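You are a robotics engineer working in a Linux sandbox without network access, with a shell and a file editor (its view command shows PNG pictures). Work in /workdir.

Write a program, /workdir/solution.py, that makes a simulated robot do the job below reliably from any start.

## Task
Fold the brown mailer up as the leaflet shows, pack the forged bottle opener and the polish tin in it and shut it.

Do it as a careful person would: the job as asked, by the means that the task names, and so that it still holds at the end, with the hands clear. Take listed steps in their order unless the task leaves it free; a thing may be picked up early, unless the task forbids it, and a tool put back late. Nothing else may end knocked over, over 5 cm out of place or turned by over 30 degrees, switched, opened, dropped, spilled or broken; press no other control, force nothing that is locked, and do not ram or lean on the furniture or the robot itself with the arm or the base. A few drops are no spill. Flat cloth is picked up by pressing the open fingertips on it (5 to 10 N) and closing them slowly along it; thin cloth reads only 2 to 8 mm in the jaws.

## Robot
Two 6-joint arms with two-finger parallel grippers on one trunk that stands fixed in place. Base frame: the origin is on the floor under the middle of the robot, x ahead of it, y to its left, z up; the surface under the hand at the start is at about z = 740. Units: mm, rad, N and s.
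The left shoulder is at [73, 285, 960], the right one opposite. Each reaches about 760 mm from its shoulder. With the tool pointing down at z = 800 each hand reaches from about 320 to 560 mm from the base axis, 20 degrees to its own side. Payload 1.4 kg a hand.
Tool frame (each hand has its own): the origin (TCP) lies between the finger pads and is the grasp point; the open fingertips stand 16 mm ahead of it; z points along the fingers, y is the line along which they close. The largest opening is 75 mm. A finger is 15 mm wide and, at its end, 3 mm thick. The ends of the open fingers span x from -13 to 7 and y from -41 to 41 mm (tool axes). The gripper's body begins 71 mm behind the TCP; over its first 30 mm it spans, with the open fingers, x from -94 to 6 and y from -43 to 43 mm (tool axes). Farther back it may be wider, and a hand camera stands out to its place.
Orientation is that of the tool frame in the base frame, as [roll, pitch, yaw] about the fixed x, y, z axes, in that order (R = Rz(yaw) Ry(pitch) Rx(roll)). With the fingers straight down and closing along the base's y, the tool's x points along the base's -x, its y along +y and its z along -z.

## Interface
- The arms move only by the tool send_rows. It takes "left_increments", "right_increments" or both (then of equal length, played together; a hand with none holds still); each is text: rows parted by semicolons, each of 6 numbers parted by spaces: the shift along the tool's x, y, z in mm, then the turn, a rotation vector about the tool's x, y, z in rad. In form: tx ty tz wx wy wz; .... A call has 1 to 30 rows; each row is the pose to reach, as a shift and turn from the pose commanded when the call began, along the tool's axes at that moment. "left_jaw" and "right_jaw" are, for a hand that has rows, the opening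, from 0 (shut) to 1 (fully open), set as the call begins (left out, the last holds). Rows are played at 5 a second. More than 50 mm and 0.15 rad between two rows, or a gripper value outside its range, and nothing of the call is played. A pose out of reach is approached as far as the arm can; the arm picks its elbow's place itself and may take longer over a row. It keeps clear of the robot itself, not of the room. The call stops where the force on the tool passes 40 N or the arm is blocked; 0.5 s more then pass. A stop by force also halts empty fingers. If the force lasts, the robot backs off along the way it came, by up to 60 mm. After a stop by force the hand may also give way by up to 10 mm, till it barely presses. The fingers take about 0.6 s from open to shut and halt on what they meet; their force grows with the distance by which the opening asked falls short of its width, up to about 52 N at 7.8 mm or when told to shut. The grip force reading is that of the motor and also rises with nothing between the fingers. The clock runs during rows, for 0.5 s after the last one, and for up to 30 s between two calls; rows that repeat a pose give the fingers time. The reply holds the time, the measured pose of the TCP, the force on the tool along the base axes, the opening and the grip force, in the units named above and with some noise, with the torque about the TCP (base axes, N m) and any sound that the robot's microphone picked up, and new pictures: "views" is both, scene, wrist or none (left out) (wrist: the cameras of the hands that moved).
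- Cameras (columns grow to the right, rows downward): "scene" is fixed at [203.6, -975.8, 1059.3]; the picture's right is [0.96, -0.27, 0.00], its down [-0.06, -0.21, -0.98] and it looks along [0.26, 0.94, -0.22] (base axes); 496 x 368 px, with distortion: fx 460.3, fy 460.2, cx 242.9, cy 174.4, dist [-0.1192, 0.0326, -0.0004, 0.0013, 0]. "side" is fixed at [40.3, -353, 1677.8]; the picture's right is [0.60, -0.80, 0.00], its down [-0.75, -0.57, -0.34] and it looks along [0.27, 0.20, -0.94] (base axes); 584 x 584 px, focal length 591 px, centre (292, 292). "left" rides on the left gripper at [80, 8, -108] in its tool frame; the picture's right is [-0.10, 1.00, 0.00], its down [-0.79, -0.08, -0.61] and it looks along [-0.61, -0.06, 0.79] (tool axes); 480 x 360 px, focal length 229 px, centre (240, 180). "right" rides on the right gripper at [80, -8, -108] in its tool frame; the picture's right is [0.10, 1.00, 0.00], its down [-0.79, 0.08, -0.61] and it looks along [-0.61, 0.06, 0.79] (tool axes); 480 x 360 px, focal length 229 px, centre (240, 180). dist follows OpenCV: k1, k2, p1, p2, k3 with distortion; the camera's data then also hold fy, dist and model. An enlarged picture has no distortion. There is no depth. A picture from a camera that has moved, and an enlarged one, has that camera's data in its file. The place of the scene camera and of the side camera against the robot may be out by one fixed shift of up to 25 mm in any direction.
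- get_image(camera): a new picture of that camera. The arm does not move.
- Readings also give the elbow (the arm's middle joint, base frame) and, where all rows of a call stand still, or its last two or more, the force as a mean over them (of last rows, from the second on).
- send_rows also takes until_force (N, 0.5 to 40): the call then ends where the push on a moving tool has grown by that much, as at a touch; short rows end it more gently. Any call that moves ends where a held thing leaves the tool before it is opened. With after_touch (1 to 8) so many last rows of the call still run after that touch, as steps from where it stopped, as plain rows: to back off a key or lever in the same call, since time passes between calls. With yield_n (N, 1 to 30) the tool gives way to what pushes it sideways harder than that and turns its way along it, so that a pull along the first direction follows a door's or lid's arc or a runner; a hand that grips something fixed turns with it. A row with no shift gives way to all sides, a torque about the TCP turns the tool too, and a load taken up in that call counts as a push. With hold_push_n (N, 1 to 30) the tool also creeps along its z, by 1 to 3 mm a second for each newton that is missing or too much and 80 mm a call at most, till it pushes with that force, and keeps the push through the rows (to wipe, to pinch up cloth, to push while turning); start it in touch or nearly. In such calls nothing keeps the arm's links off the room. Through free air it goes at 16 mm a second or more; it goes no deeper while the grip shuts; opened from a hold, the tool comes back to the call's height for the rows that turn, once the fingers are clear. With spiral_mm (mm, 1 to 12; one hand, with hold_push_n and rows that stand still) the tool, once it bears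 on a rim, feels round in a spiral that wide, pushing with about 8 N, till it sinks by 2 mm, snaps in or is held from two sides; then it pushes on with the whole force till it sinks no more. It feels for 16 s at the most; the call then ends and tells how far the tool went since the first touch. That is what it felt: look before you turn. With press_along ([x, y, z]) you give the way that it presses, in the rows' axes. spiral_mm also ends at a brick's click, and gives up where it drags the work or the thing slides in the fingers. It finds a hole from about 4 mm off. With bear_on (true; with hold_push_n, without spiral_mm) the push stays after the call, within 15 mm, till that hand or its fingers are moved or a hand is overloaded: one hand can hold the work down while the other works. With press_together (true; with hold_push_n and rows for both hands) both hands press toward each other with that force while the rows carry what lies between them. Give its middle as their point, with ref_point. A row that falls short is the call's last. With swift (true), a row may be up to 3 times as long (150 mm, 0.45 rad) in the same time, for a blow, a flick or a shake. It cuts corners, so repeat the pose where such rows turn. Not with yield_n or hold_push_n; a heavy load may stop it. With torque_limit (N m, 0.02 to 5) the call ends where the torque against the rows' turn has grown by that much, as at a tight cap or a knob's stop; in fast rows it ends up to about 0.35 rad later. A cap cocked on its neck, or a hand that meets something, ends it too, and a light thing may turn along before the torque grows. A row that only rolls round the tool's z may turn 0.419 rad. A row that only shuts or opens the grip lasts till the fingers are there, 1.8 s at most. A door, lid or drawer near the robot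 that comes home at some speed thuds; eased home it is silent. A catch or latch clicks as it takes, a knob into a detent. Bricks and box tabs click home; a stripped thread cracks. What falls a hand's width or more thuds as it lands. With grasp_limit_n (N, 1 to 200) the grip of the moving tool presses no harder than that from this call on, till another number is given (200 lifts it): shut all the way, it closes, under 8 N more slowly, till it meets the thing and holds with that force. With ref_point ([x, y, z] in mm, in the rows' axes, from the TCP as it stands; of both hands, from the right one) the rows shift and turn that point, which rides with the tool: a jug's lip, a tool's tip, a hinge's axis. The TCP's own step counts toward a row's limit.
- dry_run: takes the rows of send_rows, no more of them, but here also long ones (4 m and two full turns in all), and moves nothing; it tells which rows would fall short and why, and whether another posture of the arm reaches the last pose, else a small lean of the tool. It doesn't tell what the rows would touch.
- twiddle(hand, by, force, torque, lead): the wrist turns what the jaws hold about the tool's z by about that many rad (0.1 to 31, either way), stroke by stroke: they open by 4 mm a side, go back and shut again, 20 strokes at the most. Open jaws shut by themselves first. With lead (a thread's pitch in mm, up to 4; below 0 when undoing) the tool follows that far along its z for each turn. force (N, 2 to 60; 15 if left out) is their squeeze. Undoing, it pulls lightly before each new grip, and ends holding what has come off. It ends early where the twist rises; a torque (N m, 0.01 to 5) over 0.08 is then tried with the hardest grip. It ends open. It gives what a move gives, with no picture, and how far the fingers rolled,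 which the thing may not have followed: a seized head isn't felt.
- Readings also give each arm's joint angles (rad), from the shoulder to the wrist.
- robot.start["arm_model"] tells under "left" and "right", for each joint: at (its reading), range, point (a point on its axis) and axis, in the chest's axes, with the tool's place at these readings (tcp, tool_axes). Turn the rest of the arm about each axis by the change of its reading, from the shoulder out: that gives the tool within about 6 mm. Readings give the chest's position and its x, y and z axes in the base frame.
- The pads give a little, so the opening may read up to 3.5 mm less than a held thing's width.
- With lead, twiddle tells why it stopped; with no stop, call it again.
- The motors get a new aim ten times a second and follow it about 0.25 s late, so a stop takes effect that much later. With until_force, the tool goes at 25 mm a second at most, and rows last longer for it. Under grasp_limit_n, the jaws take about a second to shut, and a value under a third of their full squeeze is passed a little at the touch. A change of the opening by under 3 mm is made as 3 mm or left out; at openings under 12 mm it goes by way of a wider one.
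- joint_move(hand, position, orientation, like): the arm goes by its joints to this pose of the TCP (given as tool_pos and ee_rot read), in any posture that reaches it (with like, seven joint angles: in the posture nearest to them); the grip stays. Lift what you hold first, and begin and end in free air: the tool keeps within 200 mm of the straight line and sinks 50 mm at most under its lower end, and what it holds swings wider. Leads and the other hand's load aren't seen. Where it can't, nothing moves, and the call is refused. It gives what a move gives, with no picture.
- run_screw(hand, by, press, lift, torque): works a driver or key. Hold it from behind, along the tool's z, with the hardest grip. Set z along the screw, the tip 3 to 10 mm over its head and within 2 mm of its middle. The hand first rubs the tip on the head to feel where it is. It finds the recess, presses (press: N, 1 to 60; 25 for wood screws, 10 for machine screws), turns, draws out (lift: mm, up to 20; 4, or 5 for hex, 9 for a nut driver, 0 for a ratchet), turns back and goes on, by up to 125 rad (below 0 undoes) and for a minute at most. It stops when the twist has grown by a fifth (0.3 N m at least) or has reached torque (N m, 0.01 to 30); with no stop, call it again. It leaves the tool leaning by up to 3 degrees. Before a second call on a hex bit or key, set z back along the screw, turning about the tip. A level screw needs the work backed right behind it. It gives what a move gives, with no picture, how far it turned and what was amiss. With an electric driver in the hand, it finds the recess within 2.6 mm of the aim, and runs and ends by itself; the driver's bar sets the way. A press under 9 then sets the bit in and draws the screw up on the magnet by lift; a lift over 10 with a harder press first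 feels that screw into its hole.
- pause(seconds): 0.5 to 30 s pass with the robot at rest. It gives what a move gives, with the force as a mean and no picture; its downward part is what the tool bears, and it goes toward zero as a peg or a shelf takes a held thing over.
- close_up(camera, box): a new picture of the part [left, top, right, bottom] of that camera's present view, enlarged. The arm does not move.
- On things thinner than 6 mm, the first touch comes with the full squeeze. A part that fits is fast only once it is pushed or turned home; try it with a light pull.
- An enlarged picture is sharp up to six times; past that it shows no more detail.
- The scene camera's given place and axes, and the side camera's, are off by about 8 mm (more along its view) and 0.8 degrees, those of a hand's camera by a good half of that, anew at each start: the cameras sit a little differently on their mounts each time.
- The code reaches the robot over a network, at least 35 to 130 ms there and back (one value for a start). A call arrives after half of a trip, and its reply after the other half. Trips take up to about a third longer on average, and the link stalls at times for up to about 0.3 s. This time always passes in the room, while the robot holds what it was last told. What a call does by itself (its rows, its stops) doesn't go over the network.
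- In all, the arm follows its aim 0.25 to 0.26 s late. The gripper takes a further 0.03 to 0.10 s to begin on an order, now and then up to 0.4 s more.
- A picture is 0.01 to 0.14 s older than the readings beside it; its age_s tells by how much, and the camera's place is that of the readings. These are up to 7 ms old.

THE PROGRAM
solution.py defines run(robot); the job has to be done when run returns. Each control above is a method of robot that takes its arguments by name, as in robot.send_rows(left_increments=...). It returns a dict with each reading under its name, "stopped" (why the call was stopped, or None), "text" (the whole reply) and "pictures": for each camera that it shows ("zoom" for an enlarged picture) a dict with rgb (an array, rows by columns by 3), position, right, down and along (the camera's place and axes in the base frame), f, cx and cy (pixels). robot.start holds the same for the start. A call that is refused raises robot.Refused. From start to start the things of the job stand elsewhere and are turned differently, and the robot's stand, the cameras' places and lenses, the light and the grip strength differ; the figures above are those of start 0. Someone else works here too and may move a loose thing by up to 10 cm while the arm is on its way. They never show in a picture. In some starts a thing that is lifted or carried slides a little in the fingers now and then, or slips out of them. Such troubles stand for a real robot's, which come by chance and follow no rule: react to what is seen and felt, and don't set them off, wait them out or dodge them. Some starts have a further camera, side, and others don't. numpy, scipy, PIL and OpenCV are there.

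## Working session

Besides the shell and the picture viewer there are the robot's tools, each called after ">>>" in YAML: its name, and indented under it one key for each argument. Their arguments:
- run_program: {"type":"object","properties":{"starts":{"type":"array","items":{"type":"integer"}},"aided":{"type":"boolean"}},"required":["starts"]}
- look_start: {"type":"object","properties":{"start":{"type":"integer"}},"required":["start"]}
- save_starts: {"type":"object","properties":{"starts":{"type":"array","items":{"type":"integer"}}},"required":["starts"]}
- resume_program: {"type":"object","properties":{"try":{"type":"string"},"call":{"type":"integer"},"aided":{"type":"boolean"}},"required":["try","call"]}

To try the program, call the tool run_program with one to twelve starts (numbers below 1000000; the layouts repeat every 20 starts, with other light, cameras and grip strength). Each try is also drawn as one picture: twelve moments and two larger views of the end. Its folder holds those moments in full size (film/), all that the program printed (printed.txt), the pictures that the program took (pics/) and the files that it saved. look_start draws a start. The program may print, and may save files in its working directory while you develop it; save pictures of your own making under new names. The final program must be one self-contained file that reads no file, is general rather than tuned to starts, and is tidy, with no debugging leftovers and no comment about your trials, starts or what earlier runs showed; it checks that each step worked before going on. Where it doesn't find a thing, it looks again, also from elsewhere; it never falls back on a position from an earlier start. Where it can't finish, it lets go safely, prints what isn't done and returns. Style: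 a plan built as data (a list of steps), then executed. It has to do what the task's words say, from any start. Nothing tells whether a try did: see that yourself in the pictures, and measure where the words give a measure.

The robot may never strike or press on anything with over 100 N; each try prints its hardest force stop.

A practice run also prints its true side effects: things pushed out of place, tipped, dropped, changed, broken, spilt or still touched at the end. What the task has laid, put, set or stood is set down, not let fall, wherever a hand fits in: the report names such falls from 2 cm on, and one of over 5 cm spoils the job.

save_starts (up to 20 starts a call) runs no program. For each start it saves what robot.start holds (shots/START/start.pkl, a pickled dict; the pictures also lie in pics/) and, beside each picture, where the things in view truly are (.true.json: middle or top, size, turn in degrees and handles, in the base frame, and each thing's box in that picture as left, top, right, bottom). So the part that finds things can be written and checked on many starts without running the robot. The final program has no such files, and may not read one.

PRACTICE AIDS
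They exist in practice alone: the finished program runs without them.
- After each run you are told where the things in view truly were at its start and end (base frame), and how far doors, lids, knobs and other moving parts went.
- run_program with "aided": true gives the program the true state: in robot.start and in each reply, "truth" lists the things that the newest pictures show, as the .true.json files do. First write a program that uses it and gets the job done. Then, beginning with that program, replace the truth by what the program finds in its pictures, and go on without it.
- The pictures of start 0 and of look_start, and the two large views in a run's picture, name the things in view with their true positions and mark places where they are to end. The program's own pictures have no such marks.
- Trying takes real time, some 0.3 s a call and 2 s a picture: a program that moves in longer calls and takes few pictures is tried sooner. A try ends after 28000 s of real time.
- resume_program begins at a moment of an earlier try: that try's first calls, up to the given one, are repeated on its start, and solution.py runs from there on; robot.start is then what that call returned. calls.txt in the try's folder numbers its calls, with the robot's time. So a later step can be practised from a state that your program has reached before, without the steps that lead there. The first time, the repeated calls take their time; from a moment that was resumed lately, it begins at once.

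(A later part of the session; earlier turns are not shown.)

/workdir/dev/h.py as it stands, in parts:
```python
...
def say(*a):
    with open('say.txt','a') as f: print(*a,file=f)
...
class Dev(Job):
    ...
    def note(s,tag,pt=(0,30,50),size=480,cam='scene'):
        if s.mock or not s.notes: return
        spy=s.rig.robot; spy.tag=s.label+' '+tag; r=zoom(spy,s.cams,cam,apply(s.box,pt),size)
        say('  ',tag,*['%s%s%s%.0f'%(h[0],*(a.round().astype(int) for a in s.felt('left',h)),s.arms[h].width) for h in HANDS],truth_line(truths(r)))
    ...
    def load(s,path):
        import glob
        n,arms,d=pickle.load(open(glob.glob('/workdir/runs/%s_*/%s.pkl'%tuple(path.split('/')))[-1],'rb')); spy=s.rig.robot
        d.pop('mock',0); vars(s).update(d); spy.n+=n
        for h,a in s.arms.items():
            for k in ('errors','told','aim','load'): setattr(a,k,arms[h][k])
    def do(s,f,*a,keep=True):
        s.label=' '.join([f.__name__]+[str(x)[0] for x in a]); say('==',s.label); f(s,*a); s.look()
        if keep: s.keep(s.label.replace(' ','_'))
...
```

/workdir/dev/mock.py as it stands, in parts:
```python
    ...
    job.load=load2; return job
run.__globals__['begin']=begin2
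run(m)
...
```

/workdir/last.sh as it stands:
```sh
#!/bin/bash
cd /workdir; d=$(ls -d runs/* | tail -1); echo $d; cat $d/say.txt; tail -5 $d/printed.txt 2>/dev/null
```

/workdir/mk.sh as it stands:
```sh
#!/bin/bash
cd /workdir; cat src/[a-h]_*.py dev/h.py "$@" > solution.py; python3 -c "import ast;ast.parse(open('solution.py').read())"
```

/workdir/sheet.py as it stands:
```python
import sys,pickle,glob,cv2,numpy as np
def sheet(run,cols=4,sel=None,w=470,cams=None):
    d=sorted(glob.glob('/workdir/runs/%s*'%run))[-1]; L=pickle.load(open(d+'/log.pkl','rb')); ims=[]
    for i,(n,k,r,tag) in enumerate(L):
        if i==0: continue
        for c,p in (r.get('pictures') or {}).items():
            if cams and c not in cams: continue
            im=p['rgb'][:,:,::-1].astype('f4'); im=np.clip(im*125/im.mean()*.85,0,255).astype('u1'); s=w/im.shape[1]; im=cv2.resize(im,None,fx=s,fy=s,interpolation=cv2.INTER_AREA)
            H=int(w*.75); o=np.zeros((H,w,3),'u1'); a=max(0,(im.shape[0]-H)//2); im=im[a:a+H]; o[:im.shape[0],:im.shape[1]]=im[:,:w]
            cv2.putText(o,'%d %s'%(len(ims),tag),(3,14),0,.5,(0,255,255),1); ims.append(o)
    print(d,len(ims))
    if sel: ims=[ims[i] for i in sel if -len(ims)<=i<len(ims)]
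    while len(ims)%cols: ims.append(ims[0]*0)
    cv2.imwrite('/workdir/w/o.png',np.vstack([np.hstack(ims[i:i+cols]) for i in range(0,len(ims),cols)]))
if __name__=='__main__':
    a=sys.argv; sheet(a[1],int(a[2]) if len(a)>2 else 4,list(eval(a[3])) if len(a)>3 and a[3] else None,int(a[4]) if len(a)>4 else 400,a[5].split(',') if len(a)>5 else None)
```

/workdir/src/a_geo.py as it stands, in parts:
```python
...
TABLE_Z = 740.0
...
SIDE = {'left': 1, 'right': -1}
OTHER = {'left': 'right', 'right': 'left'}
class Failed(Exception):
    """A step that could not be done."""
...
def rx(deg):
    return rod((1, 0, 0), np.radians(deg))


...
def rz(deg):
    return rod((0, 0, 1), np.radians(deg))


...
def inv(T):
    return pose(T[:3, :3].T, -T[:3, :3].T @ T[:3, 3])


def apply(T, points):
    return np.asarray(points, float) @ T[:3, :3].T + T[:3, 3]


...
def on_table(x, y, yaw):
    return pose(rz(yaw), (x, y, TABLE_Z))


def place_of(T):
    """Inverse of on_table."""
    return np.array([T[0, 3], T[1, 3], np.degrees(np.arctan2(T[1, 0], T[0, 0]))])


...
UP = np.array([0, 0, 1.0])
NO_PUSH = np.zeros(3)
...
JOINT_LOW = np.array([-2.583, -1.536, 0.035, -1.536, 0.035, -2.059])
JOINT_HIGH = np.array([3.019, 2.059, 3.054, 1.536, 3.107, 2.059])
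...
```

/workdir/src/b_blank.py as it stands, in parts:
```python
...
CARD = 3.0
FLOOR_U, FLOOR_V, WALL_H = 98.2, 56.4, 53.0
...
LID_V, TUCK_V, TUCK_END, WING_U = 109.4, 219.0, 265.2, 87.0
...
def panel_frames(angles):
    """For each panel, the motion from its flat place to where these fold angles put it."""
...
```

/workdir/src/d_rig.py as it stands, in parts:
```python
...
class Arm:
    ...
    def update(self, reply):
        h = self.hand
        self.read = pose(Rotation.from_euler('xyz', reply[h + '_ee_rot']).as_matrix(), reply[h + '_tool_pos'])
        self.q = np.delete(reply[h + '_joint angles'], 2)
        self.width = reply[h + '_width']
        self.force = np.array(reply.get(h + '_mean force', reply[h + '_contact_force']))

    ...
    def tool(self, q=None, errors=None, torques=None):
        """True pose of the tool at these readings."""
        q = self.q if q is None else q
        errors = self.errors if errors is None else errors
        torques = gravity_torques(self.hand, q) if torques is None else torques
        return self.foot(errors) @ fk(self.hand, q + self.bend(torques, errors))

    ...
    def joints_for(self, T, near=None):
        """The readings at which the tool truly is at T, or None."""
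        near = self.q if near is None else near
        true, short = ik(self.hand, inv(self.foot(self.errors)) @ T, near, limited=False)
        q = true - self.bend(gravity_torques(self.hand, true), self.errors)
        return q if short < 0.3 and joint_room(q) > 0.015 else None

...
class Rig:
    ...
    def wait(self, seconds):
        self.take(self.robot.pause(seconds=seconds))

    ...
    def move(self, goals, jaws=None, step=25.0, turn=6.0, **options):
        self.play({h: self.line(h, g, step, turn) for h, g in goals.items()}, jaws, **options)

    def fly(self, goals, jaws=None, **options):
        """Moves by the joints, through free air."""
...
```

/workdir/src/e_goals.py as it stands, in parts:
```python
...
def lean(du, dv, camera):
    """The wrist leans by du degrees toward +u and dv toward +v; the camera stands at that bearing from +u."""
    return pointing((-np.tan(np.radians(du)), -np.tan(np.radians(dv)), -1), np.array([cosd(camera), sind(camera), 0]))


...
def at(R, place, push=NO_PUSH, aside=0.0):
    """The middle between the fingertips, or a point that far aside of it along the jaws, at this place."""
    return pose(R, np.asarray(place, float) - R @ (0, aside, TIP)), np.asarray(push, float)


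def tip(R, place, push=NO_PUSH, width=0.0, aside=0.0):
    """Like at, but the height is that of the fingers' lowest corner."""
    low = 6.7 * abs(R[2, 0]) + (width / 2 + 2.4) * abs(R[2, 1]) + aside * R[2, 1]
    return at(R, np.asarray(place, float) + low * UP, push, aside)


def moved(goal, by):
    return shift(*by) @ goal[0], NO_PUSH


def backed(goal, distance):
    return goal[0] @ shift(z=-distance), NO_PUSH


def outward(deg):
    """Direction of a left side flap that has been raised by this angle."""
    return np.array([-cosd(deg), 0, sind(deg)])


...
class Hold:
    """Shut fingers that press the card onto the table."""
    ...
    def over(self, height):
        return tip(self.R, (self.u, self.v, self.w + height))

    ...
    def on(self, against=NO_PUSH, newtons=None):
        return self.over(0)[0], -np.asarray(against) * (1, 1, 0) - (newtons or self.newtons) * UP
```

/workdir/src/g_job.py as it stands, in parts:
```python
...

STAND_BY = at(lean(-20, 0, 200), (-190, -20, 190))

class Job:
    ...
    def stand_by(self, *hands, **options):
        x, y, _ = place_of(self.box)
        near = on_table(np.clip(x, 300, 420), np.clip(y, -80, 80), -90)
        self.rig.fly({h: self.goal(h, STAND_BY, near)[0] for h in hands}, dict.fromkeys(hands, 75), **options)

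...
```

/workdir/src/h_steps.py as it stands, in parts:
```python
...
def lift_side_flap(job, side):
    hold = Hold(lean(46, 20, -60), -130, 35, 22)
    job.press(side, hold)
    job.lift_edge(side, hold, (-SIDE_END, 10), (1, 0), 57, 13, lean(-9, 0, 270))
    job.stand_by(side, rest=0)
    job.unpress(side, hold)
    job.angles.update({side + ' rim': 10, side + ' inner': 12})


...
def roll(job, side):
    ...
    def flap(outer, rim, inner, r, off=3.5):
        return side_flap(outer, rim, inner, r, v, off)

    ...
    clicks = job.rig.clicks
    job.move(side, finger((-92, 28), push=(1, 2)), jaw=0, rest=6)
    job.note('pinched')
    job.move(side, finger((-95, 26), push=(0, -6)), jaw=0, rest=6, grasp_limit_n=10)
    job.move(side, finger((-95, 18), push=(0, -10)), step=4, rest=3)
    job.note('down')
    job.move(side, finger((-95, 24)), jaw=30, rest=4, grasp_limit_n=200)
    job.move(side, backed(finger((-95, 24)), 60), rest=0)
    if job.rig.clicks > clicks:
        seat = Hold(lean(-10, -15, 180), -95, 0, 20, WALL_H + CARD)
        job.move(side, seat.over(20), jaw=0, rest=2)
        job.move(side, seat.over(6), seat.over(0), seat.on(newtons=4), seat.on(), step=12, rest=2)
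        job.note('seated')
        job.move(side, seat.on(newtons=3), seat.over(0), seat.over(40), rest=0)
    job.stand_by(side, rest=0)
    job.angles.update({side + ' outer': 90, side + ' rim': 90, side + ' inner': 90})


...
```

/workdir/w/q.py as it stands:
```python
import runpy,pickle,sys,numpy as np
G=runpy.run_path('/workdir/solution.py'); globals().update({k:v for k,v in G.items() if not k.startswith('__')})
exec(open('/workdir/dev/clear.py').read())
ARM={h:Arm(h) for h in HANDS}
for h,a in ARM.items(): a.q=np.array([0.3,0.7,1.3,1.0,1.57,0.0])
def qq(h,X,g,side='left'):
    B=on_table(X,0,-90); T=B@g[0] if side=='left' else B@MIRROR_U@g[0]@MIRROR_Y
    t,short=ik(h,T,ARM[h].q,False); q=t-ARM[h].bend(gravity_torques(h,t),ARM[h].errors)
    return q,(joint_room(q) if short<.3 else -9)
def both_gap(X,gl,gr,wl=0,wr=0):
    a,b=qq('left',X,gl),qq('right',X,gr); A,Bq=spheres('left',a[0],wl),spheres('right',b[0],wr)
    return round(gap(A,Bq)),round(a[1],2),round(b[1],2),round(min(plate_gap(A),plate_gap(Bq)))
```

View /workdir/w/o.png

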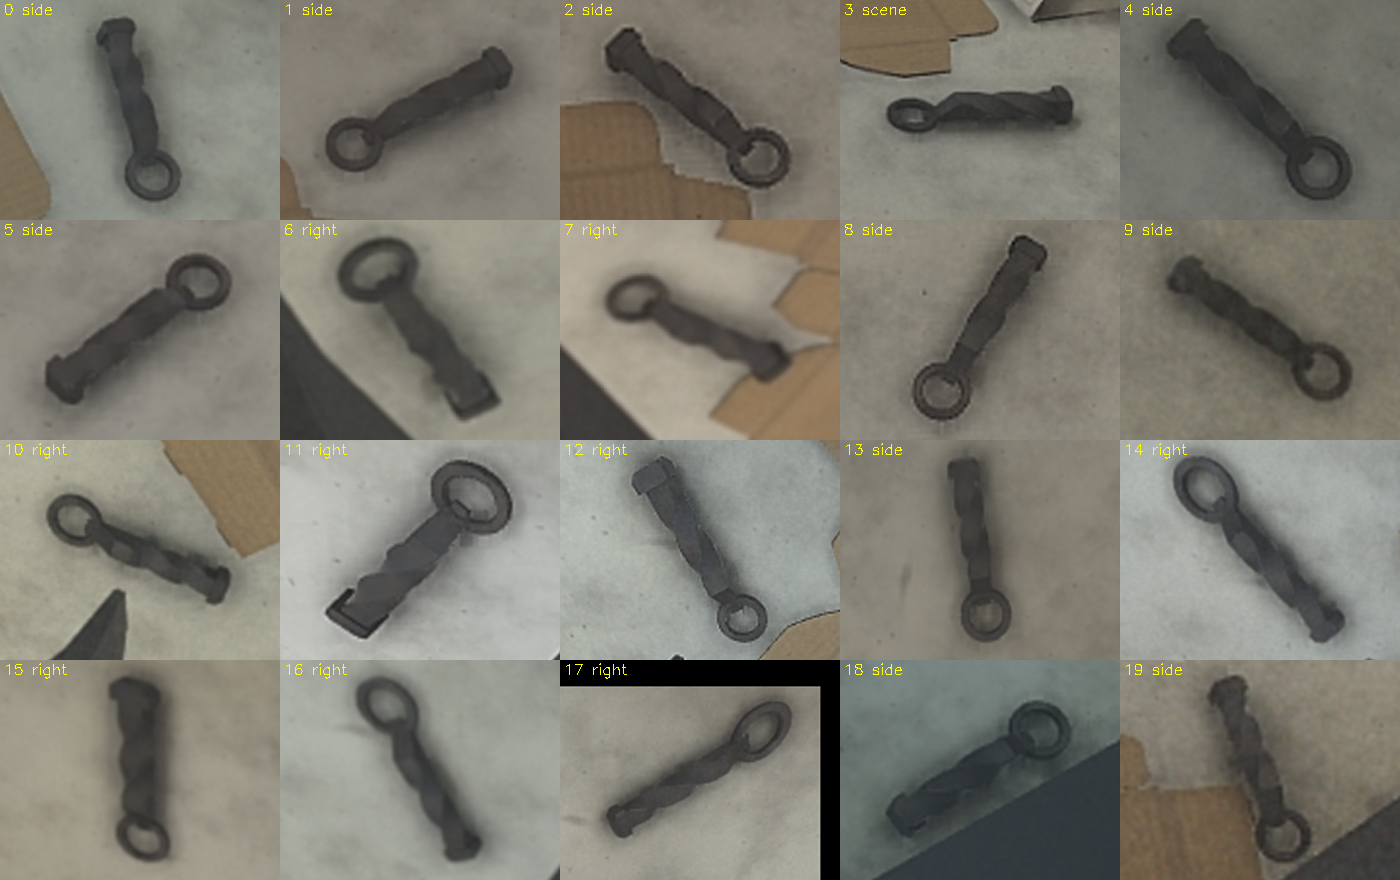

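```bash
cd /workdir && python3 - <<'E'
s=open('src/h_steps.py').read()
a=s.index("    if job.rig.clicks > clicks:"); b=s.index("    job.stand_by(side, rest=0)\n    job.angles.update({side + ' outer'")
s=s[:a]+'''    if job.rig.clicks > clicks:
        seat = Hold(lean(0, -27, 270), -92.5, 0, 20, WALL_H + CARD)
        job.move(side, seat.over(20), jaw=0, rest=2)
        job.move(side, seat.over(6), seat.over(0), seat.on(newtons=4), seat.on(), step=12, rest=2)
        job.note('seated')
        job.move(side, seat.on(newtons=3), seat.over(0), moved(seat.over(0), (-20, -30, 60)), rest=0)
'''+s[b:]
s+='''

# ---------------------------------------------------------------- the wares

class Ware:
    """A thing to pack: its hand, how it is gripped, and the grip and place with which it goes into the tray."""

    def __init__(self, hand, width, newtons, lean_in_tray, place_in_tray):
        self.hand, self.width, self.newtons = hand, width, newtons
        self.R, self.place = lean_in_tray, place_in_tray


WARES = {'opener': Ware('right', 18, 200, lean(10, -12, 0), (0, 23)),
         'tin': Ware('left', 50, 30, lean(0, -20, 270), (0, -19))}
GRIP_HEIGHT = 4.0


def grip_at(R, place, height=0.0, push=NO_PUSH):
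    return tip(R, (place[0], place[1], TABLE_Z + GRIP_HEIGHT + height), push)


def plate_gap(T):
    """How far the hand stays from the plate on which the robot stands."""
    points = apply(T, [(x, y, -75) for x in (-94, 7) for y in (-46, 46)] + [(102, 0, -100), (-44, 0, -166)])
    return np.hypot(np.maximum(points[:, 0] - 160, 0), np.maximum(points[:, 2] - 856, 0)).min()


def grips_for(job, name, R):
    """The ways in which a hand that leans like R, turned about the upright, can take a ware: the easiest first."""
    ware, (x, y, yaw) = WARES[name], place_of(job.things[name])
    arm, found = job.arms[ware.hand], []
    camera = np.degrees(np.arctan2(R[1, 0], R[0, 0]))
    for bearing in (yaw, yaw + 180) if name == 'opener' else range(0, 360, 20):
        turned = rz(bearing - camera) @ R
        poses = [grip_at(turned, (x, y), height)[0] for height in (0, 85)]
        postures = [arm.joints_for(T) for T in poses]
        if all(q is not None for q in postures) and plate_gap(poses[0]) > 30:
            found.append((abs(postures[0][5]), turned))
    return [turned for _, turned in sorted(found, key=lambda f: f[0])]


def holding(job, name):
    ware = WARES[name]
    return abs(job.arms[ware.hand].width - ware.width) < 7


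def carry(job, name, R, R_end, end, rise, via=()):
    """Picks a ware up with these tool axes and sets it down at end, on a surface that lies end[2] over the table."""
    ware, rig, start = WARES[name], job.rig, job.things[name][:3, 3]
    hand = ware.hand
    rig.fly({hand: grip_at(R, start, 85)[0]}, {hand: min(75, ware.width + 35)}, rest=0, grasp_limit_n=200)
    rig.move({hand: [grip_at(R, start, 30), grip_at(R, start)]}, step=15, rest=2)
    rig.move({hand: [grip_at(R, start)]}, {hand: 0}, rest=7, grasp_limit_n=ware.newtons)
    job.note('gripped', pt=apply(inv(job.box), start), size=300)
    rig.move({hand: [grip_at(R, start, rise)]}, step=15, rest=0)
    for place in (*via, end):
        if not holding(job, name):
            rig.move({hand: [job.arms[hand].tool()]}, {hand: 75}, grasp_limit_n=200)
            raise Failed(f'the {name} is not in the hand')
        rig.fly({hand: grip_at(R_end, place, rise)[0]}, rest=0)
    rig.move({hand: [grip_at(R_end, end, end[2] + 12)]}, step=12, rest=0)
    rig.move({hand: [grip_at(R_end, end, end[2]), grip_at(R_end, end, end[2], -3 * UP)]}, step=5, rest=2)
    job.note('set')
    rig.move({hand: [grip_at(R_end, end, end[2])]}, {hand: ware.width + 10}, rest=4, grasp_limit_n=200)
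    rig.move({hand: [backed(grip_at(R_end, end, end[2]), 90)]}, step=15, rest=0)


def pack(job, name):
    ware = WARES[name]
    R_end = job.box[:3, :3] @ ware.R
    grips = grips_for(job, name, R_end)
    if not grips:
        raise Failed(f'the {name} cannot be taken where it lies')
    beside = apply(job.box, (-230 * SIDE[ware.hand], -30, 0))
    via = [beside, apply(job.box, (-100 * SIDE[ware.hand], -30, 0))]
    carry(job, name, grips[0], R_end, (*apply(job.box, (*ware.place, 0))[:2], CARD), 75, via)


# ---------------------------------------------------------------- the lid

def tuck_grip(lid, tuck, push=NO_PUSH):
    """The right hand's pinch on the tuck flap."""
    frame = panel_frames({'back': 90, 'lid': lid, 'tuck': tuck})['tuck']
    return at(rx(lid + tuck) @ lean(45, 0, 0), apply(frame, (5, TUCK_V + 14, CARD / 2)), push)


def crease_wing(job, side, then_tuck=False):
    """The other hand holds the lid by its tuck flap; a finger pushes the wing far over."""
    lid = panel_frames({'back': 90})['lid']

    def finger(deg, off=5, push=0.0):
        place = (-WING_U, 182, CARD / 2) + 36 * outward(deg) + off * outward(deg - 90)
        R = lean(np.interp(deg, (60, 160), (-45, -40)), np.interp(deg, (0, 110), (0, -42)), 180)
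        return at(R, apply(lid, place), push * lid[:3, :3] @ outward(deg + 90))

    def holder(against=NO_PUSH):
        return tuck_grip(0, 0, -8 * UP - against * (0, 0.7, 0))

    job.fly(side, backed(tuck_grip(job.angles['lid'], 0), 70), 44, OTHER[side])
    job.move(side, hold=[tuck_grip(job.angles['lid'], 0)], step=15)
    job.move(side, hold=[tuck_grip(0, 0)], jaw=0, rest=5)
    job.fly(side, backed(finger(0, 18), 70))
    job.move(side, finger(0, 18), finger(0), hold=[holder()], step=15)
    job.note('ready', pt=(0, 50, 130), size=350)
    way = [finger(a, push=3) for a in np.linspace(0, 165, 16)]
    job.move(side, *way, hold=[holder(push) for _, push in way], step=12, turn=8, rest=2)
    job.note('over', pt=(0, 50, 130), size=350)
    job.rig.wait(8)
    job.move(side, *[finger(a, 8) for a in (150, 130, 110, 90, 65)], backed(finger(65, 12), 60), hold=[holder()], rest=0)
    job.stand_by(side, rest=0)
    job.angles[side + ' wing'] = 92
    if then_tuck:
        job.move(side, hold=[tuck_grip(-a / 11, a, (0, 1.5, -5)) for a in np.linspace(0, 110, 20)], rest=2)
        job.note('tuck', pt=(0, 50, 130), size=350)
        job.rig.wait(5)
        job.move(side, hold=[tuck_grip(0, a, -3 * UP) for a in np.linspace(100, 60, 8)])
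        job.angles['tuck'] = 60
    last = tuck_grip(0, job.angles['tuck'])
    job.move(side, hold=[last], jaw=30, rest=4)
    job.move(side, hold=[backed(last, 80)], rest=0)


def lid_clasp(lid, tuck, along=0.0, width=None):
    """One fingertip on the tuck flap and one on the lid, astride their fold. Gives the goal and the opening."""
    frames = panel_frames({'back': 90, 'lid': lid, 'tuck': tuck})
    on_tuck, on_lid = apply(frames['tuck'], (0, TUCK_V + 28, 0)), apply(frames['lid'], (0, TUCK_V - 28, 0))
    R = lean(0, min(0, 90 - tuck / 2 - lid), 180)
    push = frames['lid'][:3, :3] @ (0, -along, 2.2)
    if width:
        return at(R, on_lid, push, width / 2), width
    width = np.linalg.norm(on_tuck - on_lid)
    return at(R, on_tuck, push, -width / 2), width


def shut(job):
    """Brings the lid down with the tuck flap bent in, so that it enters behind the front wall, and presses it home."""
    lid, tuck = job.angles['lid'], job.angles['tuck']
    first, width = lid_clasp(lid, tuck)
    job.fly('left', moved(first, (0, 0, 60)), width)
    job.move('left', moved(first, (0, 0, 5)), step=15)
    for lid, tuck, along in ((20, 68, 0), (35, 80, 1), (45, 95, 2), (52, 108, 3), (58, 120, 3), (66, 122, 3), (73, 118, 3)):
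        goal, width = lid_clasp(lid, tuck, along)
        job.move('left', goal, jaw=width, step=6, rest=2)
        job.note('%d %d' % (lid, tuck), pt=(0, 0, 90), size=300)
    job.move('left', lid_clasp(73, 100, 0, 55)[0], jaw=55, rest=2)
    home = lid_clasp(90, 60, 0, 55)[0]
    job.move('left', lid_clasp(80, 80, 0, 55)[0], home, (home[0], -10 * UP), step=6, rest=3)
    job.note('home', pt=(0, 0, 90), size=300)
    job.move('left', moved(home, (0, 0, 80)), step=10)
    job.angles.update(lid=90, tuck=90)
'''
open('src/h_steps.py','w').write(s)
E
cat > dev/y5.py <<'E'
def main(job):
    job.load('065/roll_second_side')
    job.things['tin']=job.off@on_table(524,154,0)
    job.do(pack,'opener'); job.do(pack,'tin')
    job.do(crease_wing,'left'); job.do(crease_wing,'right',True); job.do(shut)
E
./mk.sh dev/y5.py;  python3 dev/mock.py 065 -1 | tail -40
```

```text
ok 5 calls 9 s ['FAILED the opener is not in the hand ["s.label=\' \'.join([f.__name__]+[str(x)[0] for x in a]); say(\'==\',s.label); f(s,*a); s.look()", \'carry(job, name, grips[0], R_end, (*apply(job.box, (*ware.place, 0))[:2], CARD), 75, via)\']\n']
```

```bash
cd /workdir && sed -i "s/^run.__globals__\['begin'\]=begin2/run.__globals__['begin']=begin2; run.__globals__['holding']=lambda *a:True/" dev/mock.py; python3 dev/mock.py 065 -1 | tail -40
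```

```text
['carry:1159', 'pack:1175'] o {'r body/lid': 3}
['carry:1160', 'pack:1175'] o {'r body/lid': 2}
['carry:1161', 'pack:1175'] o {'r body/lid': 2}
['carry:1163', 'pack:1175'] o {'r body/lid': 3}
['stand_by:751', 'look:1311'] o {'r finger/tuck': -14}
['carry:1150', 'pack:1175'] t {'l finger/left wing': -3}
['carry:1151', 'pack:1175'] t {'l finger/left wing': -6}
['crease_wing:1200'] l {'r finger/tuck': -4}
['crease_wing:1202'] l {'r finger/tuck': -4}
['crease_wing:1205'] l {'r finger/tuck': -4}
['crease_wing:1208'] l {'r finger/tuck': -4}
['crease_wing:1200'] T {'l finger/tuck': -4}
['crease_wing:1202'] T {'l finger/tuck': -4}
['crease_wing:1205'] T {'l finger/tuck': -4}
['crease_wing:1208'] T {'l finger/tuck': -4}
ok 43 calls 86 s ['FAILED the left hand does not reach [464.  -2. 903.] ["s.label=\' \'.join([f.__name__]+[str(x)[0] for x in a]); say(\'==\',s.label); f(s,*a); s.look()", \'job.move(side, hold=[tuck_grip(-a / 11, a, (0, 1.5, -5)) for a in np.linspace(0, 110, 20)], rest=2)\', \'self.rig.move(goals, None if jaw is None else {next(iter(goals)): jaw}, **options)\', \'self.play({h: self.line(h, g, step, turn) for h, g in goals.items()}, jaws, **options)\']\n']
```

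```bash
cd /workdir && cat > w/q3.py <<'E'
exec(open('/workdir/w/q.py').read())
for X in (385,420):
  for cam in (0,180):
    for ln in (-20,0,20,45,60):
        out=[]; ARM['right'].q=np.array([0.3,0.7,1.3,1.0,1.57,0.0])
        for tot in range(0,121,10):
            fr=panel_frames({'back':90,'lid':0,'tuck':tot})['tuck']
            g=at(rx(tot)@lean(ln,0,cam),apply(fr,(5,TUCK_V+14,1.5)))
            q,r=qq('right',X,g)
            if r>-9: ARM['right'].q=q
            out.append('%5.2f'%r if r>0 else '  -%d '%(np.minimum(q-JOINT_LOW,JOINT_HIGH-q).argmin()+1))
        print(X,cam,'%3d'%ln,' '.join(out))
E
python3 w/q3.py
```

```text
385 0 -20   -4    -4    -4   0.10  0.36  0.57  0.47  0.31  0.17  0.10   -4    -4    -4 
385 0   0   -4   0.14  0.45  0.71  0.96  0.85  0.71  0.58  0.50  0.11   -4    -4    -4 
385 0  20  0.31  0.60  0.86  1.11  1.10  0.95  0.80  0.69  0.32   -4    -4    -4    -4 
385 0  45  0.82  0.94  1.04  0.99  0.83  0.69  0.57  0.42  0.08   -4    -4    -4    -4 
385 0  60  0.61  0.68  0.75  0.82  0.74  0.63  0.54  0.29  0.02   -4    -4    -4    -4 
385 180 -20   -6    -6    -6    -6    -6    -6    -6    -6    -6   0.04   -4    -4    -4 
385 180   0   -6    -6    -6    -6    -6    -6    -6   0.08  0.26   -4    -4    -4    -4 
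385 180  20   -6    -6    -6    -6   0.03  0.08  0.15  0.25  0.15   -4    -4    -4    -4 
385 180  45  0.02  0.03  0.06  0.09  0.13  0.19  0.25  0.33  0.09   -4    -4    -4    -4 
385 180  60   -6    -6   0.02  0.07  0.13  0.19  0.26  0.33  0.13   -4    -4    -4    -4 
420 0 -20   -4    -4    -4    -4   0.33  0.60  0.48  0.34  0.22  0.17   -4    -4    -4 
420 0   0   -4    -4   0.37  0.67  0.95  0.89  0.76  0.65  0.57  0.16   -4    -4    -4 
420 0  20  0.10  0.51  0.80  1.08  1.05  0.99  0.90  0.75  0.36   -4    -4    -4    -4 
420 0  45  0.71  0.92  1.01  1.00  0.95  0.81  0.69  0.47  0.16   -4    -4    -4    -4 
420 0  60  0.59  0.65  0.72  0.78  0.85  0.77  0.63  0.37  0.11   -4    -4    -4    -4 
420 180 -20   -4    -6    -6    -6    -6    -6    -6    -6    -6   0.10   -4    -4    -4 
420 180   0   -4    -6    -6    -6    -6    -6   0.02  0.13  0.29   -4    -4    -4    -4 
420 180  20  0.03  0.02  0.02  0.04  0.07  0.12  0.19  0.27  0.22   -4    -4    -4    -4 
420 180  45  0.06  0.07  0.09  0.12  0.16  0.21  0.27  0.34  0.18   -4    -4    -4    -4 
420 180  60   -6   0.01  0.05  0.10  0.15  0.21  0.27  0.34  0.24  0.05   -4    -4    -4 
```

```bash
cd /workdir && python3 - <<'E'
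s=open('src/h_steps.py').read()
s=s.replace("tuck_grip(-a / 11, a, (0, 1.5, -5)) for a in np.linspace(0, 110, 20)","tuck_grip(-a / 7.5, a, (0, 1.5, -5)) for a in np.linspace(0, 90, 16)")
s=s.replace("tuck_grip(0, a, -3 * UP) for a in np.linspace(100, 60, 8)","tuck_grip(0, a, -3 * UP) for a in np.linspace(75, 50, 5)").replace("job.angles['tuck'] = 60","job.angles['tuck'] = 50")
s=s.replace("lean(10, -12, 0), (0, 23)","lean(10, -15, 0), (0, 22)")
s=s.replace("TUCK_V + 28, 0","TUCK_V + 32, 0").replace("TUCK_V - 28, 0","TUCK_V - 32, 0")
open('src/h_steps.py','w').write(s)
s=open('src/g_job.py').read()
s=s.replace("STAND_BY = at(lean(-20, 0, 200), (-190, -20, 190))","STAND_BY = at(lean(-20, 0, 200), (-205, -45, 190))")
open('src/g_job.py','w').write(s)
E
./mk.sh dev/y5.py;  python3 dev/mock.py 065 -1 | grep -v 'finger/tuck.: -4' | tail -40
```

```text
['stand_by:751', 'look:1311'] o {'r finger/tuck': -6}
['carry:1150', 'pack:1175'] t {'l finger/left wing': -3}
['carry:1151', 'pack:1175'] t {'l finger/left wing': -6}
['crease_wing:1212'] T {'l finger/tuck': -9}
ok 48 calls 99 s ['FAILED the left hand does not reach [ 477.  -19. 1002.] ["s.label=\' \'.join([f.__name__]+[str(x)[0] for x in a]); say(\'==\',s.label); f(s,*a); s.look()", "job.fly(\'left\', moved(first, (0, 0, 60)), width)", \'self.rig.fly({hand or side: self.goal(side, goal)[0]}, {hand or side: jaw}, rest=0, grasp_limit_n=20\']\n']
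```

```bash
cd /workdir && python3 - <<'E'
s=open('src/h_steps.py').read()
s=s.replace("R = lean(0, min(0, 90 - tuck / 2 - lid), 180)","R = rx(max(0, tuck / 2 + lid - 90)) @ lean(-30, 0, 180)")
s=s.replace("    if width:\n        return at(R, on_lid, push, width / 2), width","    if width:\n        return at(R, on_lid - 3 * R[:, 2], push, width / 2), width")
s=s.replace("return at(R, on_tuck, push, -width / 2), width","return at(R, on_tuck - 3 * R[:, 2], push, -width / 2), width")
open('src/h_steps.py','w').write(s)
E
./mk.sh dev/y5.py;  python3 dev/mock.py 065 -1 | grep -v 'finger/tuck.: -4' | tail -40
```

```text
['stand_by:751', 'look:1311'] o {'r finger/tuck': -6}
['carry:1150', 'pack:1175'] t {'l finger/left wing': -3}
['carry:1151', 'pack:1175'] t {'l finger/left wing': -6}
['crease_wing:1212'] T {'l finger/tuck': -9}
ok 48 calls 99 s ['FAILED the left hand does not reach [ 478.   -9. 1002.] ["s.label=\' \'.join([f.__name__]+[str(x)[0] for x in a]); say(\'==\',s.label); f(s,*a); s.look()", "job.fly(\'left\', moved(first, (0, 0, 60)), width)", \'self.rig.fly({hand or side: self.goal(side, goal)[0]}, {hand or side: jaw}, rest=0, grasp_limit_n=20\']\n']
```

>>> resume_program:
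  try: "065_start4"
  call: 271
  aided: true

```text
start 4: the program ran to its end; ended at 728 s after 61 calls; force stops 0; side effects: none; picture: runs/066_start4/film.png
truly, at the start (base frame, mm): brown mailer middle [350.0, -43.0, 741.0], turned -95.0 degrees; forged bottle opener middle [582.0, -356.0, 750.0], turned -98.0 degrees; brown mailer inside top [354.0, -43.0, 743.0], turned -95.0 degrees; polish tin middle [524.0, 154.0, 750.0], turned -44.0 degrees; brown mailer left inner wall middle [365.0, 141.0, 741.0], turned to 0.0 degrees (shut 90.0, open 0.0); brown mailer right inner wall middle [335.0, -227.0, 741.0], turned to 0.0 degrees (shut 90.0, open 0.0); brown mailer left wall top middle [362.0, 111.0, 741.0], turned to 0.0 degrees (shut 90.0, open 0.0); brown mailer right wall top middle [337.0, -197.0, 741.0], turned to 0.0 degrees (shut 90.0, open 0.0); brown mailer left front ear middle [278.0, 83.0, 741.0], turned to -0.0 degrees (shut 90.0, open 0.0); brown mailer left outer wall middle [360.0, 82.0, 741.0], turned to -0.0 degrees (shut 90.0, open 0.0); brown mailer right front ear middle [259.0, -156.0, 741.0], turned to -0.0 degrees (shut 90.0, open 0.0); brown mailer right outer wall middle [340.0, -168.0, 741.0], turned to -0.0 degrees (shut 90.0, open 0.0); brown mailer left back ear middle [441.0, 70.0, 741.0], turned to 0.0 degrees (shut 90.0, open 0.0)
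truly, at the end (base frame, mm): brown mailer middle [421.0, -27.0, 741.0], turned -93.0 degrees; forged bottle opener middle [441.0, -27.0, 753.0], turned -92.0 degrees; brown mailer inside top [425.0, -27.0, 743.0], turned -93.0 degrees; polish tin middle [403.0, -23.0, 753.0], turned -27.0 degrees; brown mailer right lid wing middle [455.0, -113.0, 851.0], turned to 98.9 degrees (shut 90.0, open 0.0); brown mailer left lid wing middle [464.0, 54.0, 851.0], turned to 101.5 degrees (shut 90.0, open 0.0); brown mailer left wall top middle [427.0, 68.0, 795.0], turned to 81.5 degrees (shut 90.0, open 0.0); brown mailer right wall top middle [416.0, -122.0, 795.0], turned to 82.6 degrees (shut 90.0, open 0.0); brown mailer left front ear middle [395.0, 70.0, 767.0], turned to 89.5 degrees (shut 90.0, open 0.0); brown mailer right front ear middle [384.0, -120.0, 767.0], turned to 89.5 degrees (shut 90.0, open 0.0); brown mailer right outer wall middle [416.0, -125.0, 768.0], turned to 89.5 degrees (shut 90.0, open 0.0); brown mailer left outer wall middle [427.0, 72.0, 768.0], turned to 89.5 degrees (shut 90.0, open 0.0); brown mailer left inner wall middle [426.0, 65.0, 769.0], turned to 97.7 degrees (shut 90.0, open 0.0); brown mailer right inner wall middle [416.0, -118.0, 769.0], turned to 96.6 degrees (shut 90.0, open 0.0); brown mailer right back ear middle [448.0, -123.0, 767.0], turned to 89.5 degrees (shut 90.0, open 0.0); brown mailer tuck flap middle [462.0, -29.0, 920.0], turned to 48.5 degrees (shut 90.0, open 0.0)
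truly, parts that move: brown mailer left inner wall turns from 90 (shut) to 0 (open) degrees: 0 at the start, 0 to 111.5 on the way, 97.7 at the end; brown mailer right inner wall turns from 90 (shut) to 0 (open) degrees: 0 at the start, 0 to 111.1 on the way, 96.6 at the end; brown mailer left wall top turns from 90 (shut) to 0 (open) degrees: 0 at the start, 0 to 87.9 on the way, 81.5 at the end; brown mailer right wall top turns from 90 (shut) to 0 (open) degrees: 0 at the start, 0 to 98.6 on the way, 82.6 at the end; brown mailer left front ear turns from 90 (shut) to 0 (open) degrees: -0 at the start, -0 to 95.2 on the way, 89.5 at the end; brown mailer left outer wall turns from 90 (shut) to 0 (open) degrees: -0 at the start, -0 to 90.5 on the way, 89.5 at the end; brown mailer right front ear turns from 90 (shut) to 0 (open) degrees: -0 at the start, -0 to 96.5 on the way, 89.5 at the end; brown mailer right outer wall turns from 90 (shut) to 0 (open) degrees: -0 at the start, -0 to 90.6 on the way, 89.5 at the end
```

```bash
cd /workdir && ./last.sh | sed 's/Lfront ear 90, //;s/Rfront ear 90, //;s/[LR]back ear 90, //g;s/[LR]outer [89][09], //g;s/[LR]inner 9[0-9], //g;s/[LR]rim 8[0-9],* *//g'
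```

```text
runs/066_start4
== pack o
   gripped l[-189  -28  188][0 0 2]75 r[326 179  12][ 0  2 -5]19 [422, -23, 741] -93 0 | back 89, front 89, Rback ear 90
   set l[-189  -28  187][0 0 3]75 r[ 2 20 17][ -2   5 -13]18 [422, -23, 741] -93 0 | back 89, front 89, 
look 285 t=627 [422, -23, 741] -93 0 | back 89, front 89, lid -2, 
checkpoint pack_o 285
== pack t
   gripped l[-181   93    7][ 0  0 -1]48 r[207 -35 192][ 0  0 -2]75 [421, -26, 741] -94 0 | back 89, front 89, 
   set l[  2 -19  13][ 0  1 -6]48 r[207 -35 192][ 0  0 -2]75 [421, -26, 741] -94 0 | back 89, front 89, 
look 299 t=650 [421, -26, 741] -94 0 | back 89, front 89, 
checkpoint pack_t 299
== crease_wing l
   ready l[-124   62  127][0 0 0]0 r[  5  59 182][ -1   0 -10]2 [421, -26, 742] -94 0 | back 90, front 89, Lwing 2, 
   over l[-54  45 130][1 3 0]0 r[  3  57 182][ 0 -2 -9]2 [421, -26, 742] -94 0 | back 90, front 89, Lwing 170, 
look 313 t=682 [421, -26, 741] -94 0 | back 90, front 89, Lwing 102, 
checkpoint crease_wing_l 313
== crease_wing r T
   ready l[ -4  59 180][-1 -1 -7]2 r[122  62 129][ 0  0 -2]0 [422, -26, 741] -94 0 | back 90, front 89, Lwing 102, Rwing 2, tuck 2
   over l[ -3  57 180][-1 -2 -7]2 r[ 54  43 130][-3  8 -5]0 [421, -26, 741] -94 0 | back 90, front 90, Lwing 102, Rwing 166
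   tuck l[ -4  64 168][ 3  7 -7]2 r[208 -36 192][-1  0 -3]75 [422, -26, 747] -94 5 | back 89, front 90, Lwing 102, Rwing 99, tuck 85
look 331 t=727 [421, -27, 741] -93 0 | back 89, front 89, Lwing 102, Rwing 99, tuck 48
checkpoint crease_wing_r_T 331
== shut
FAILED the left hand does not reach [ 478.  -13. 1003.] ["s.label=' '.join([f.__name__]+[str(x)[0] for x in a]); say('==',s.label); f(s,*a); s.look()", "job.fly('left', moved(first, (0, 0, 60)), width)", 'self.rig.fly({hand or side: self.goal(side, goal)[0]}, {hand or side: jaw}, rest=0, grasp_limit_n=20']
   failed l[-200  -53  190][-1  0  0]75 r[207 -38 193][-1  0 -4]75 [421, -27, 741] -93 0 | back 89, front 89, Lwing 102, Rwing 99, tuck 48
```

```bash
cd /workdir && python3 - <<'E'
s=open('src/h_steps.py').read()
s=s.replace("@ lean(-30, 0, 180)\n    push","@ lean(-40, 0, 180)\n    push")
s=s.replace("job.fly('left', moved(first, (0, 0, 60)), width)","job.fly('left', moved(first, (-40, 0, 45)), width)")
s=s.replace("np.linspace(0, 165, 16)","np.linspace(0, 150, 15)").replace("for a in (150, 130, 110, 90, 65)","for a in (130, 110, 90, 65)")
open('src/h_steps.py','w').write(s)
E
cat > dev/y6.py <<'E'
def main(job):
    job.load('066/crease_wing_r_T'); job.do(shut); job.rig.wait(30); job.note('later',pt=(0,0,60),size=300)
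E
cat >> last.sh <<'E'
E
cat last.sh
./mk.sh dev/y6.py;  python3 dev/mock.py 066 -1 | tail -40
```

```text
#!/bin/bash
cd /workdir; d=$(ls -d runs/* | tail -1); echo $d; cat $d/say.txt; tail -5 $d/printed.txt 2>/dev/null
['shut:1242'] t {'l finger/tuck': -3}
['shut:1242'] t {'l finger/tuck': -15}
['shut:1242'] t {'l finger/tuck': -14}
ok 13 calls 26 s []
```

```bash
cd /workdir && cat > last.sh <<'E'
#!/bin/bash
cd /workdir; d=$(ls -d runs/${1}* | tail -1); echo $d; sed -E 's/[LR]front ear (89|90), //g;s/[LR]back ear (89|90),? ?//g;s/[LR]outer (89|90), //g;s/[LR]inner 9[0-9], //g;s/[LR]rim (8[0-9]|9[0-3]),? ?//g' $d/say.txt | cut -c1-330; tail -5 $d/printed.txt 2>/dev/null
E
```

```text
(no output)
```

>>> resume_program:
  try: "066_start4"
  call: 331
  aided: true

```text
start 4: the program ran to its end; ended at 785 s after 23 calls; force stops 0; side effects: none; picture: runs/067_start4/film.png
truly, at the start (base frame, mm): brown mailer middle [350.0, -43.0, 741.0], turned -95.0 degrees; forged bottle opener middle [582.0, -356.0, 750.0], turned -98.0 degrees; brown mailer inside top [354.0, -43.0, 743.0], turned -95.0 degrees; polish tin middle [524.0, 154.0, 750.0], turned -44.0 degrees; brown mailer left inner wall middle [365.0, 141.0, 741.0], turned to 0.0 degrees (shut 90.0, open 0.0); brown mailer right inner wall middle [335.0, -227.0, 741.0], turned to 0.0 degrees (shut 90.0, open 0.0); brown mailer left wall top middle [362.0, 111.0, 741.0], turned to 0.0 degrees (shut 90.0, open 0.0); brown mailer right wall top middle [337.0, -197.0, 741.0], turned to 0.0 degrees (shut 90.0, open 0.0); brown mailer left front ear middle [278.0, 83.0, 741.0], turned to -0.0 degrees (shut 90.0, open 0.0); brown mailer left outer wall middle [360.0, 82.0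, 741.0], turned to -0.0 degrees (shut 90.0, open 0.0); brown mailer right front ear middle [259.0, -156.0, 741.0], turned to -0.0 degrees (shut 90.0, open 0.0); brown mailer right outer wall middle [340.0, -168.0, 741.0], turned to -0.0 degrees (shut 90.0, open 0.0); brown mailer left back ear middle [441.0, 70.0, 741.0], turned to 0.0 degrees (shut 90.0, open 0.0)
truly, at the end (base frame, mm): brown mailer middle [445.0, -27.0, 741.0], turned -92.0 degrees; forged bottle opener middle [463.0, -26.0, 753.0], turned -91.0 degrees; brown mailer inside top [449.0, -28.0, 743.0], turned -92.0 degrees; polish tin middle [425.0, -24.0, 753.0], turned -26.0 degrees; brown mailer right lid wing middle [441.0, -111.0, 815.0], turned to 98.7 degrees (shut 90.0, open 0.0); brown mailer left lid wing middle [447.0, 56.0, 815.0], turned to 101.3 degrees (shut 90.0, open 0.0); brown mailer right wall top middle [441.0, -123.0, 795.0], turned to 82.6 degrees (shut 90.0, open 0.0); brown mailer left wall top middle [448.0, 68.0, 795.0], turned to 81.5 degrees (shut 90.0, open 0.0); brown mailer right outer wall middle [441.0, -126.0, 768.0], turned to 89.5 degrees (shut 90.0, open 0.0); brown mailer left outer wall middle [448.0, 71.0, 768.0], turned to 89.5 degrees (shut 90.0, open 0.0); brown mailer left inner wall middle [448.0, 64.0, 769.0], turned to 97.7 degrees (shut 90.0, open 0.0); brown mailer tuck flap middle [391.0, -25.0, 861.0], turned to 43.9 degrees (shut 90.0, open 0.0); brown mailer lid middle [457.0, -28.0, 829.0], turned to 50.1 degrees (shut 90.0, open 0.0); brown mailer front wall middle [388.0, -25.0, 768.0], turned to 90.4 degrees (shut 90.0, open 0.0); brown mailer back wall middle [501.0, -29.0, 768.0], turned to 91.3 degrees (shut 90.0, open 0.0); leaflet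 middle [780.0, -76.0, 873.0], turned -83.0 degrees
truly, parts that move: brown mailer left inner wall turns from 90 (shut) to 0 (open) degrees: 0 at the start, 0 to 97.7 on the way, 97.7 at the end; brown mailer right inner wall turns from 90 (shut) to 0 (open) degrees: 0 at the start, 0 to 96.6 on the way, 96.6 at the end; brown mailer left wall top turns from 90 (shut) to 0 (open) degrees: 0 at the start, 0 to 81.5 on the way, 81.5 at the end; brown mailer right wall top turns from 90 (shut) to 0 (open) degrees: 0 at the start, 0 to 82.6 on the way, 82.6 at the end; brown mailer left front ear turns from 90 (shut) to 0 (open) degrees: -0 at the start, -0 to 89.5 on the way, 89.5 at the end; brown mailer left outer wall turns from 90 (shut) to 0 (open) degrees: -0 at the start, -0 to 89.5 on the way, 89.5 at the end; brown mailer right front ear turns from 90 (shut) to 0 (open) degrees: -0 at the start, -0 to -0 on the way, -0 at the end; brown mailer right outer wall turns from 90 (shut) to 0 (open) degrees: -0 at the start, -0 to 89.5 on the way, 89.5 at the end
```

```bash
cd /workdir && ./last.sh; python3 sheet.py 067 3 '' 480 zoom
```

```text
runs/067_start4
== shut
   20 68 l[ -1  10 162][ 0 -1 -1]54 r[207 -38 192][-1  0 -4]75 [421, -27, 741] -93 0 | back 92, front 90, Lwing 102, lid 23, Rwing 99, tuck 61
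   35 80 l[ -2 -20 132][ 0  1 -2]50 r[207 -38 192][-1  0 -4]75 [421, -27, 741] -93 0 | back 92, front 90, Lwing 102, lid 41, Rwing 99, tuck 65
   45 95 l[ -4 -33 108][ 0  3 -3]46 r[207 -38 192][-1  0 -4]75 [422, -27, 741] -93 0 | back 91, front 90, Lwing 101, lid 54, Rwing 99, tuck 68
   52 108 l[ -6 -33  93][ 1  3 -2]40 r[207 -38 192][-1  0 -4]75 [435, -27, 741] -92 0 | back 91, front 90, Lwing 101, lid 64, Rwing 99, tuck 66
   58 120 l[ -6 -32  82][-1  2  0]35 r[207 -38 192][-1  0 -4]75 [444, -27, 741] -92 0 | back 91, front 90, Lwing 101, lid 70, Rwing 99, tuck 63
   66 122 l[ -6 -34  73][ 4  6 -6]35 r[207 -38 192][-1  0 -4]75 [444, -27, 741] -92 0 | back 91, front 90, Lwing 101, lid 76, Rwing 99, tuck 63
   73 118 l[ -6 -36  63][ 2  5 -4]35 r[207 -38 192][-1  0 -4]75 [444, -27, 741] -92 0 | back 91, front 90, Lwing 101, lid 81, Rwing 99, tuck 62
   home l[  4 -39  54][ -2  -2 -10]55 r[207 -38 192][-1  0 -4]75 [445, -27, 741] -92 0 | back 92, front 90, Lwing 101, lid 86, Rwing 99, tuck 46
look 352 t=753 [445, -27, 741] -92 0 | back 91, front 90, Lwing 101, lid 50, Rwing 99, tuck 44
checkpoint shut 352
   later l[-205  -71  191][ 1  0 -1]75 r[208 -65 191][-1  0 -1]75 [445, -27, 741] -92 0 | back 91, front 90, Lwing 101, lid 50, Rwing 99, tuck 44
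/workdir/runs/067_start4 9
```

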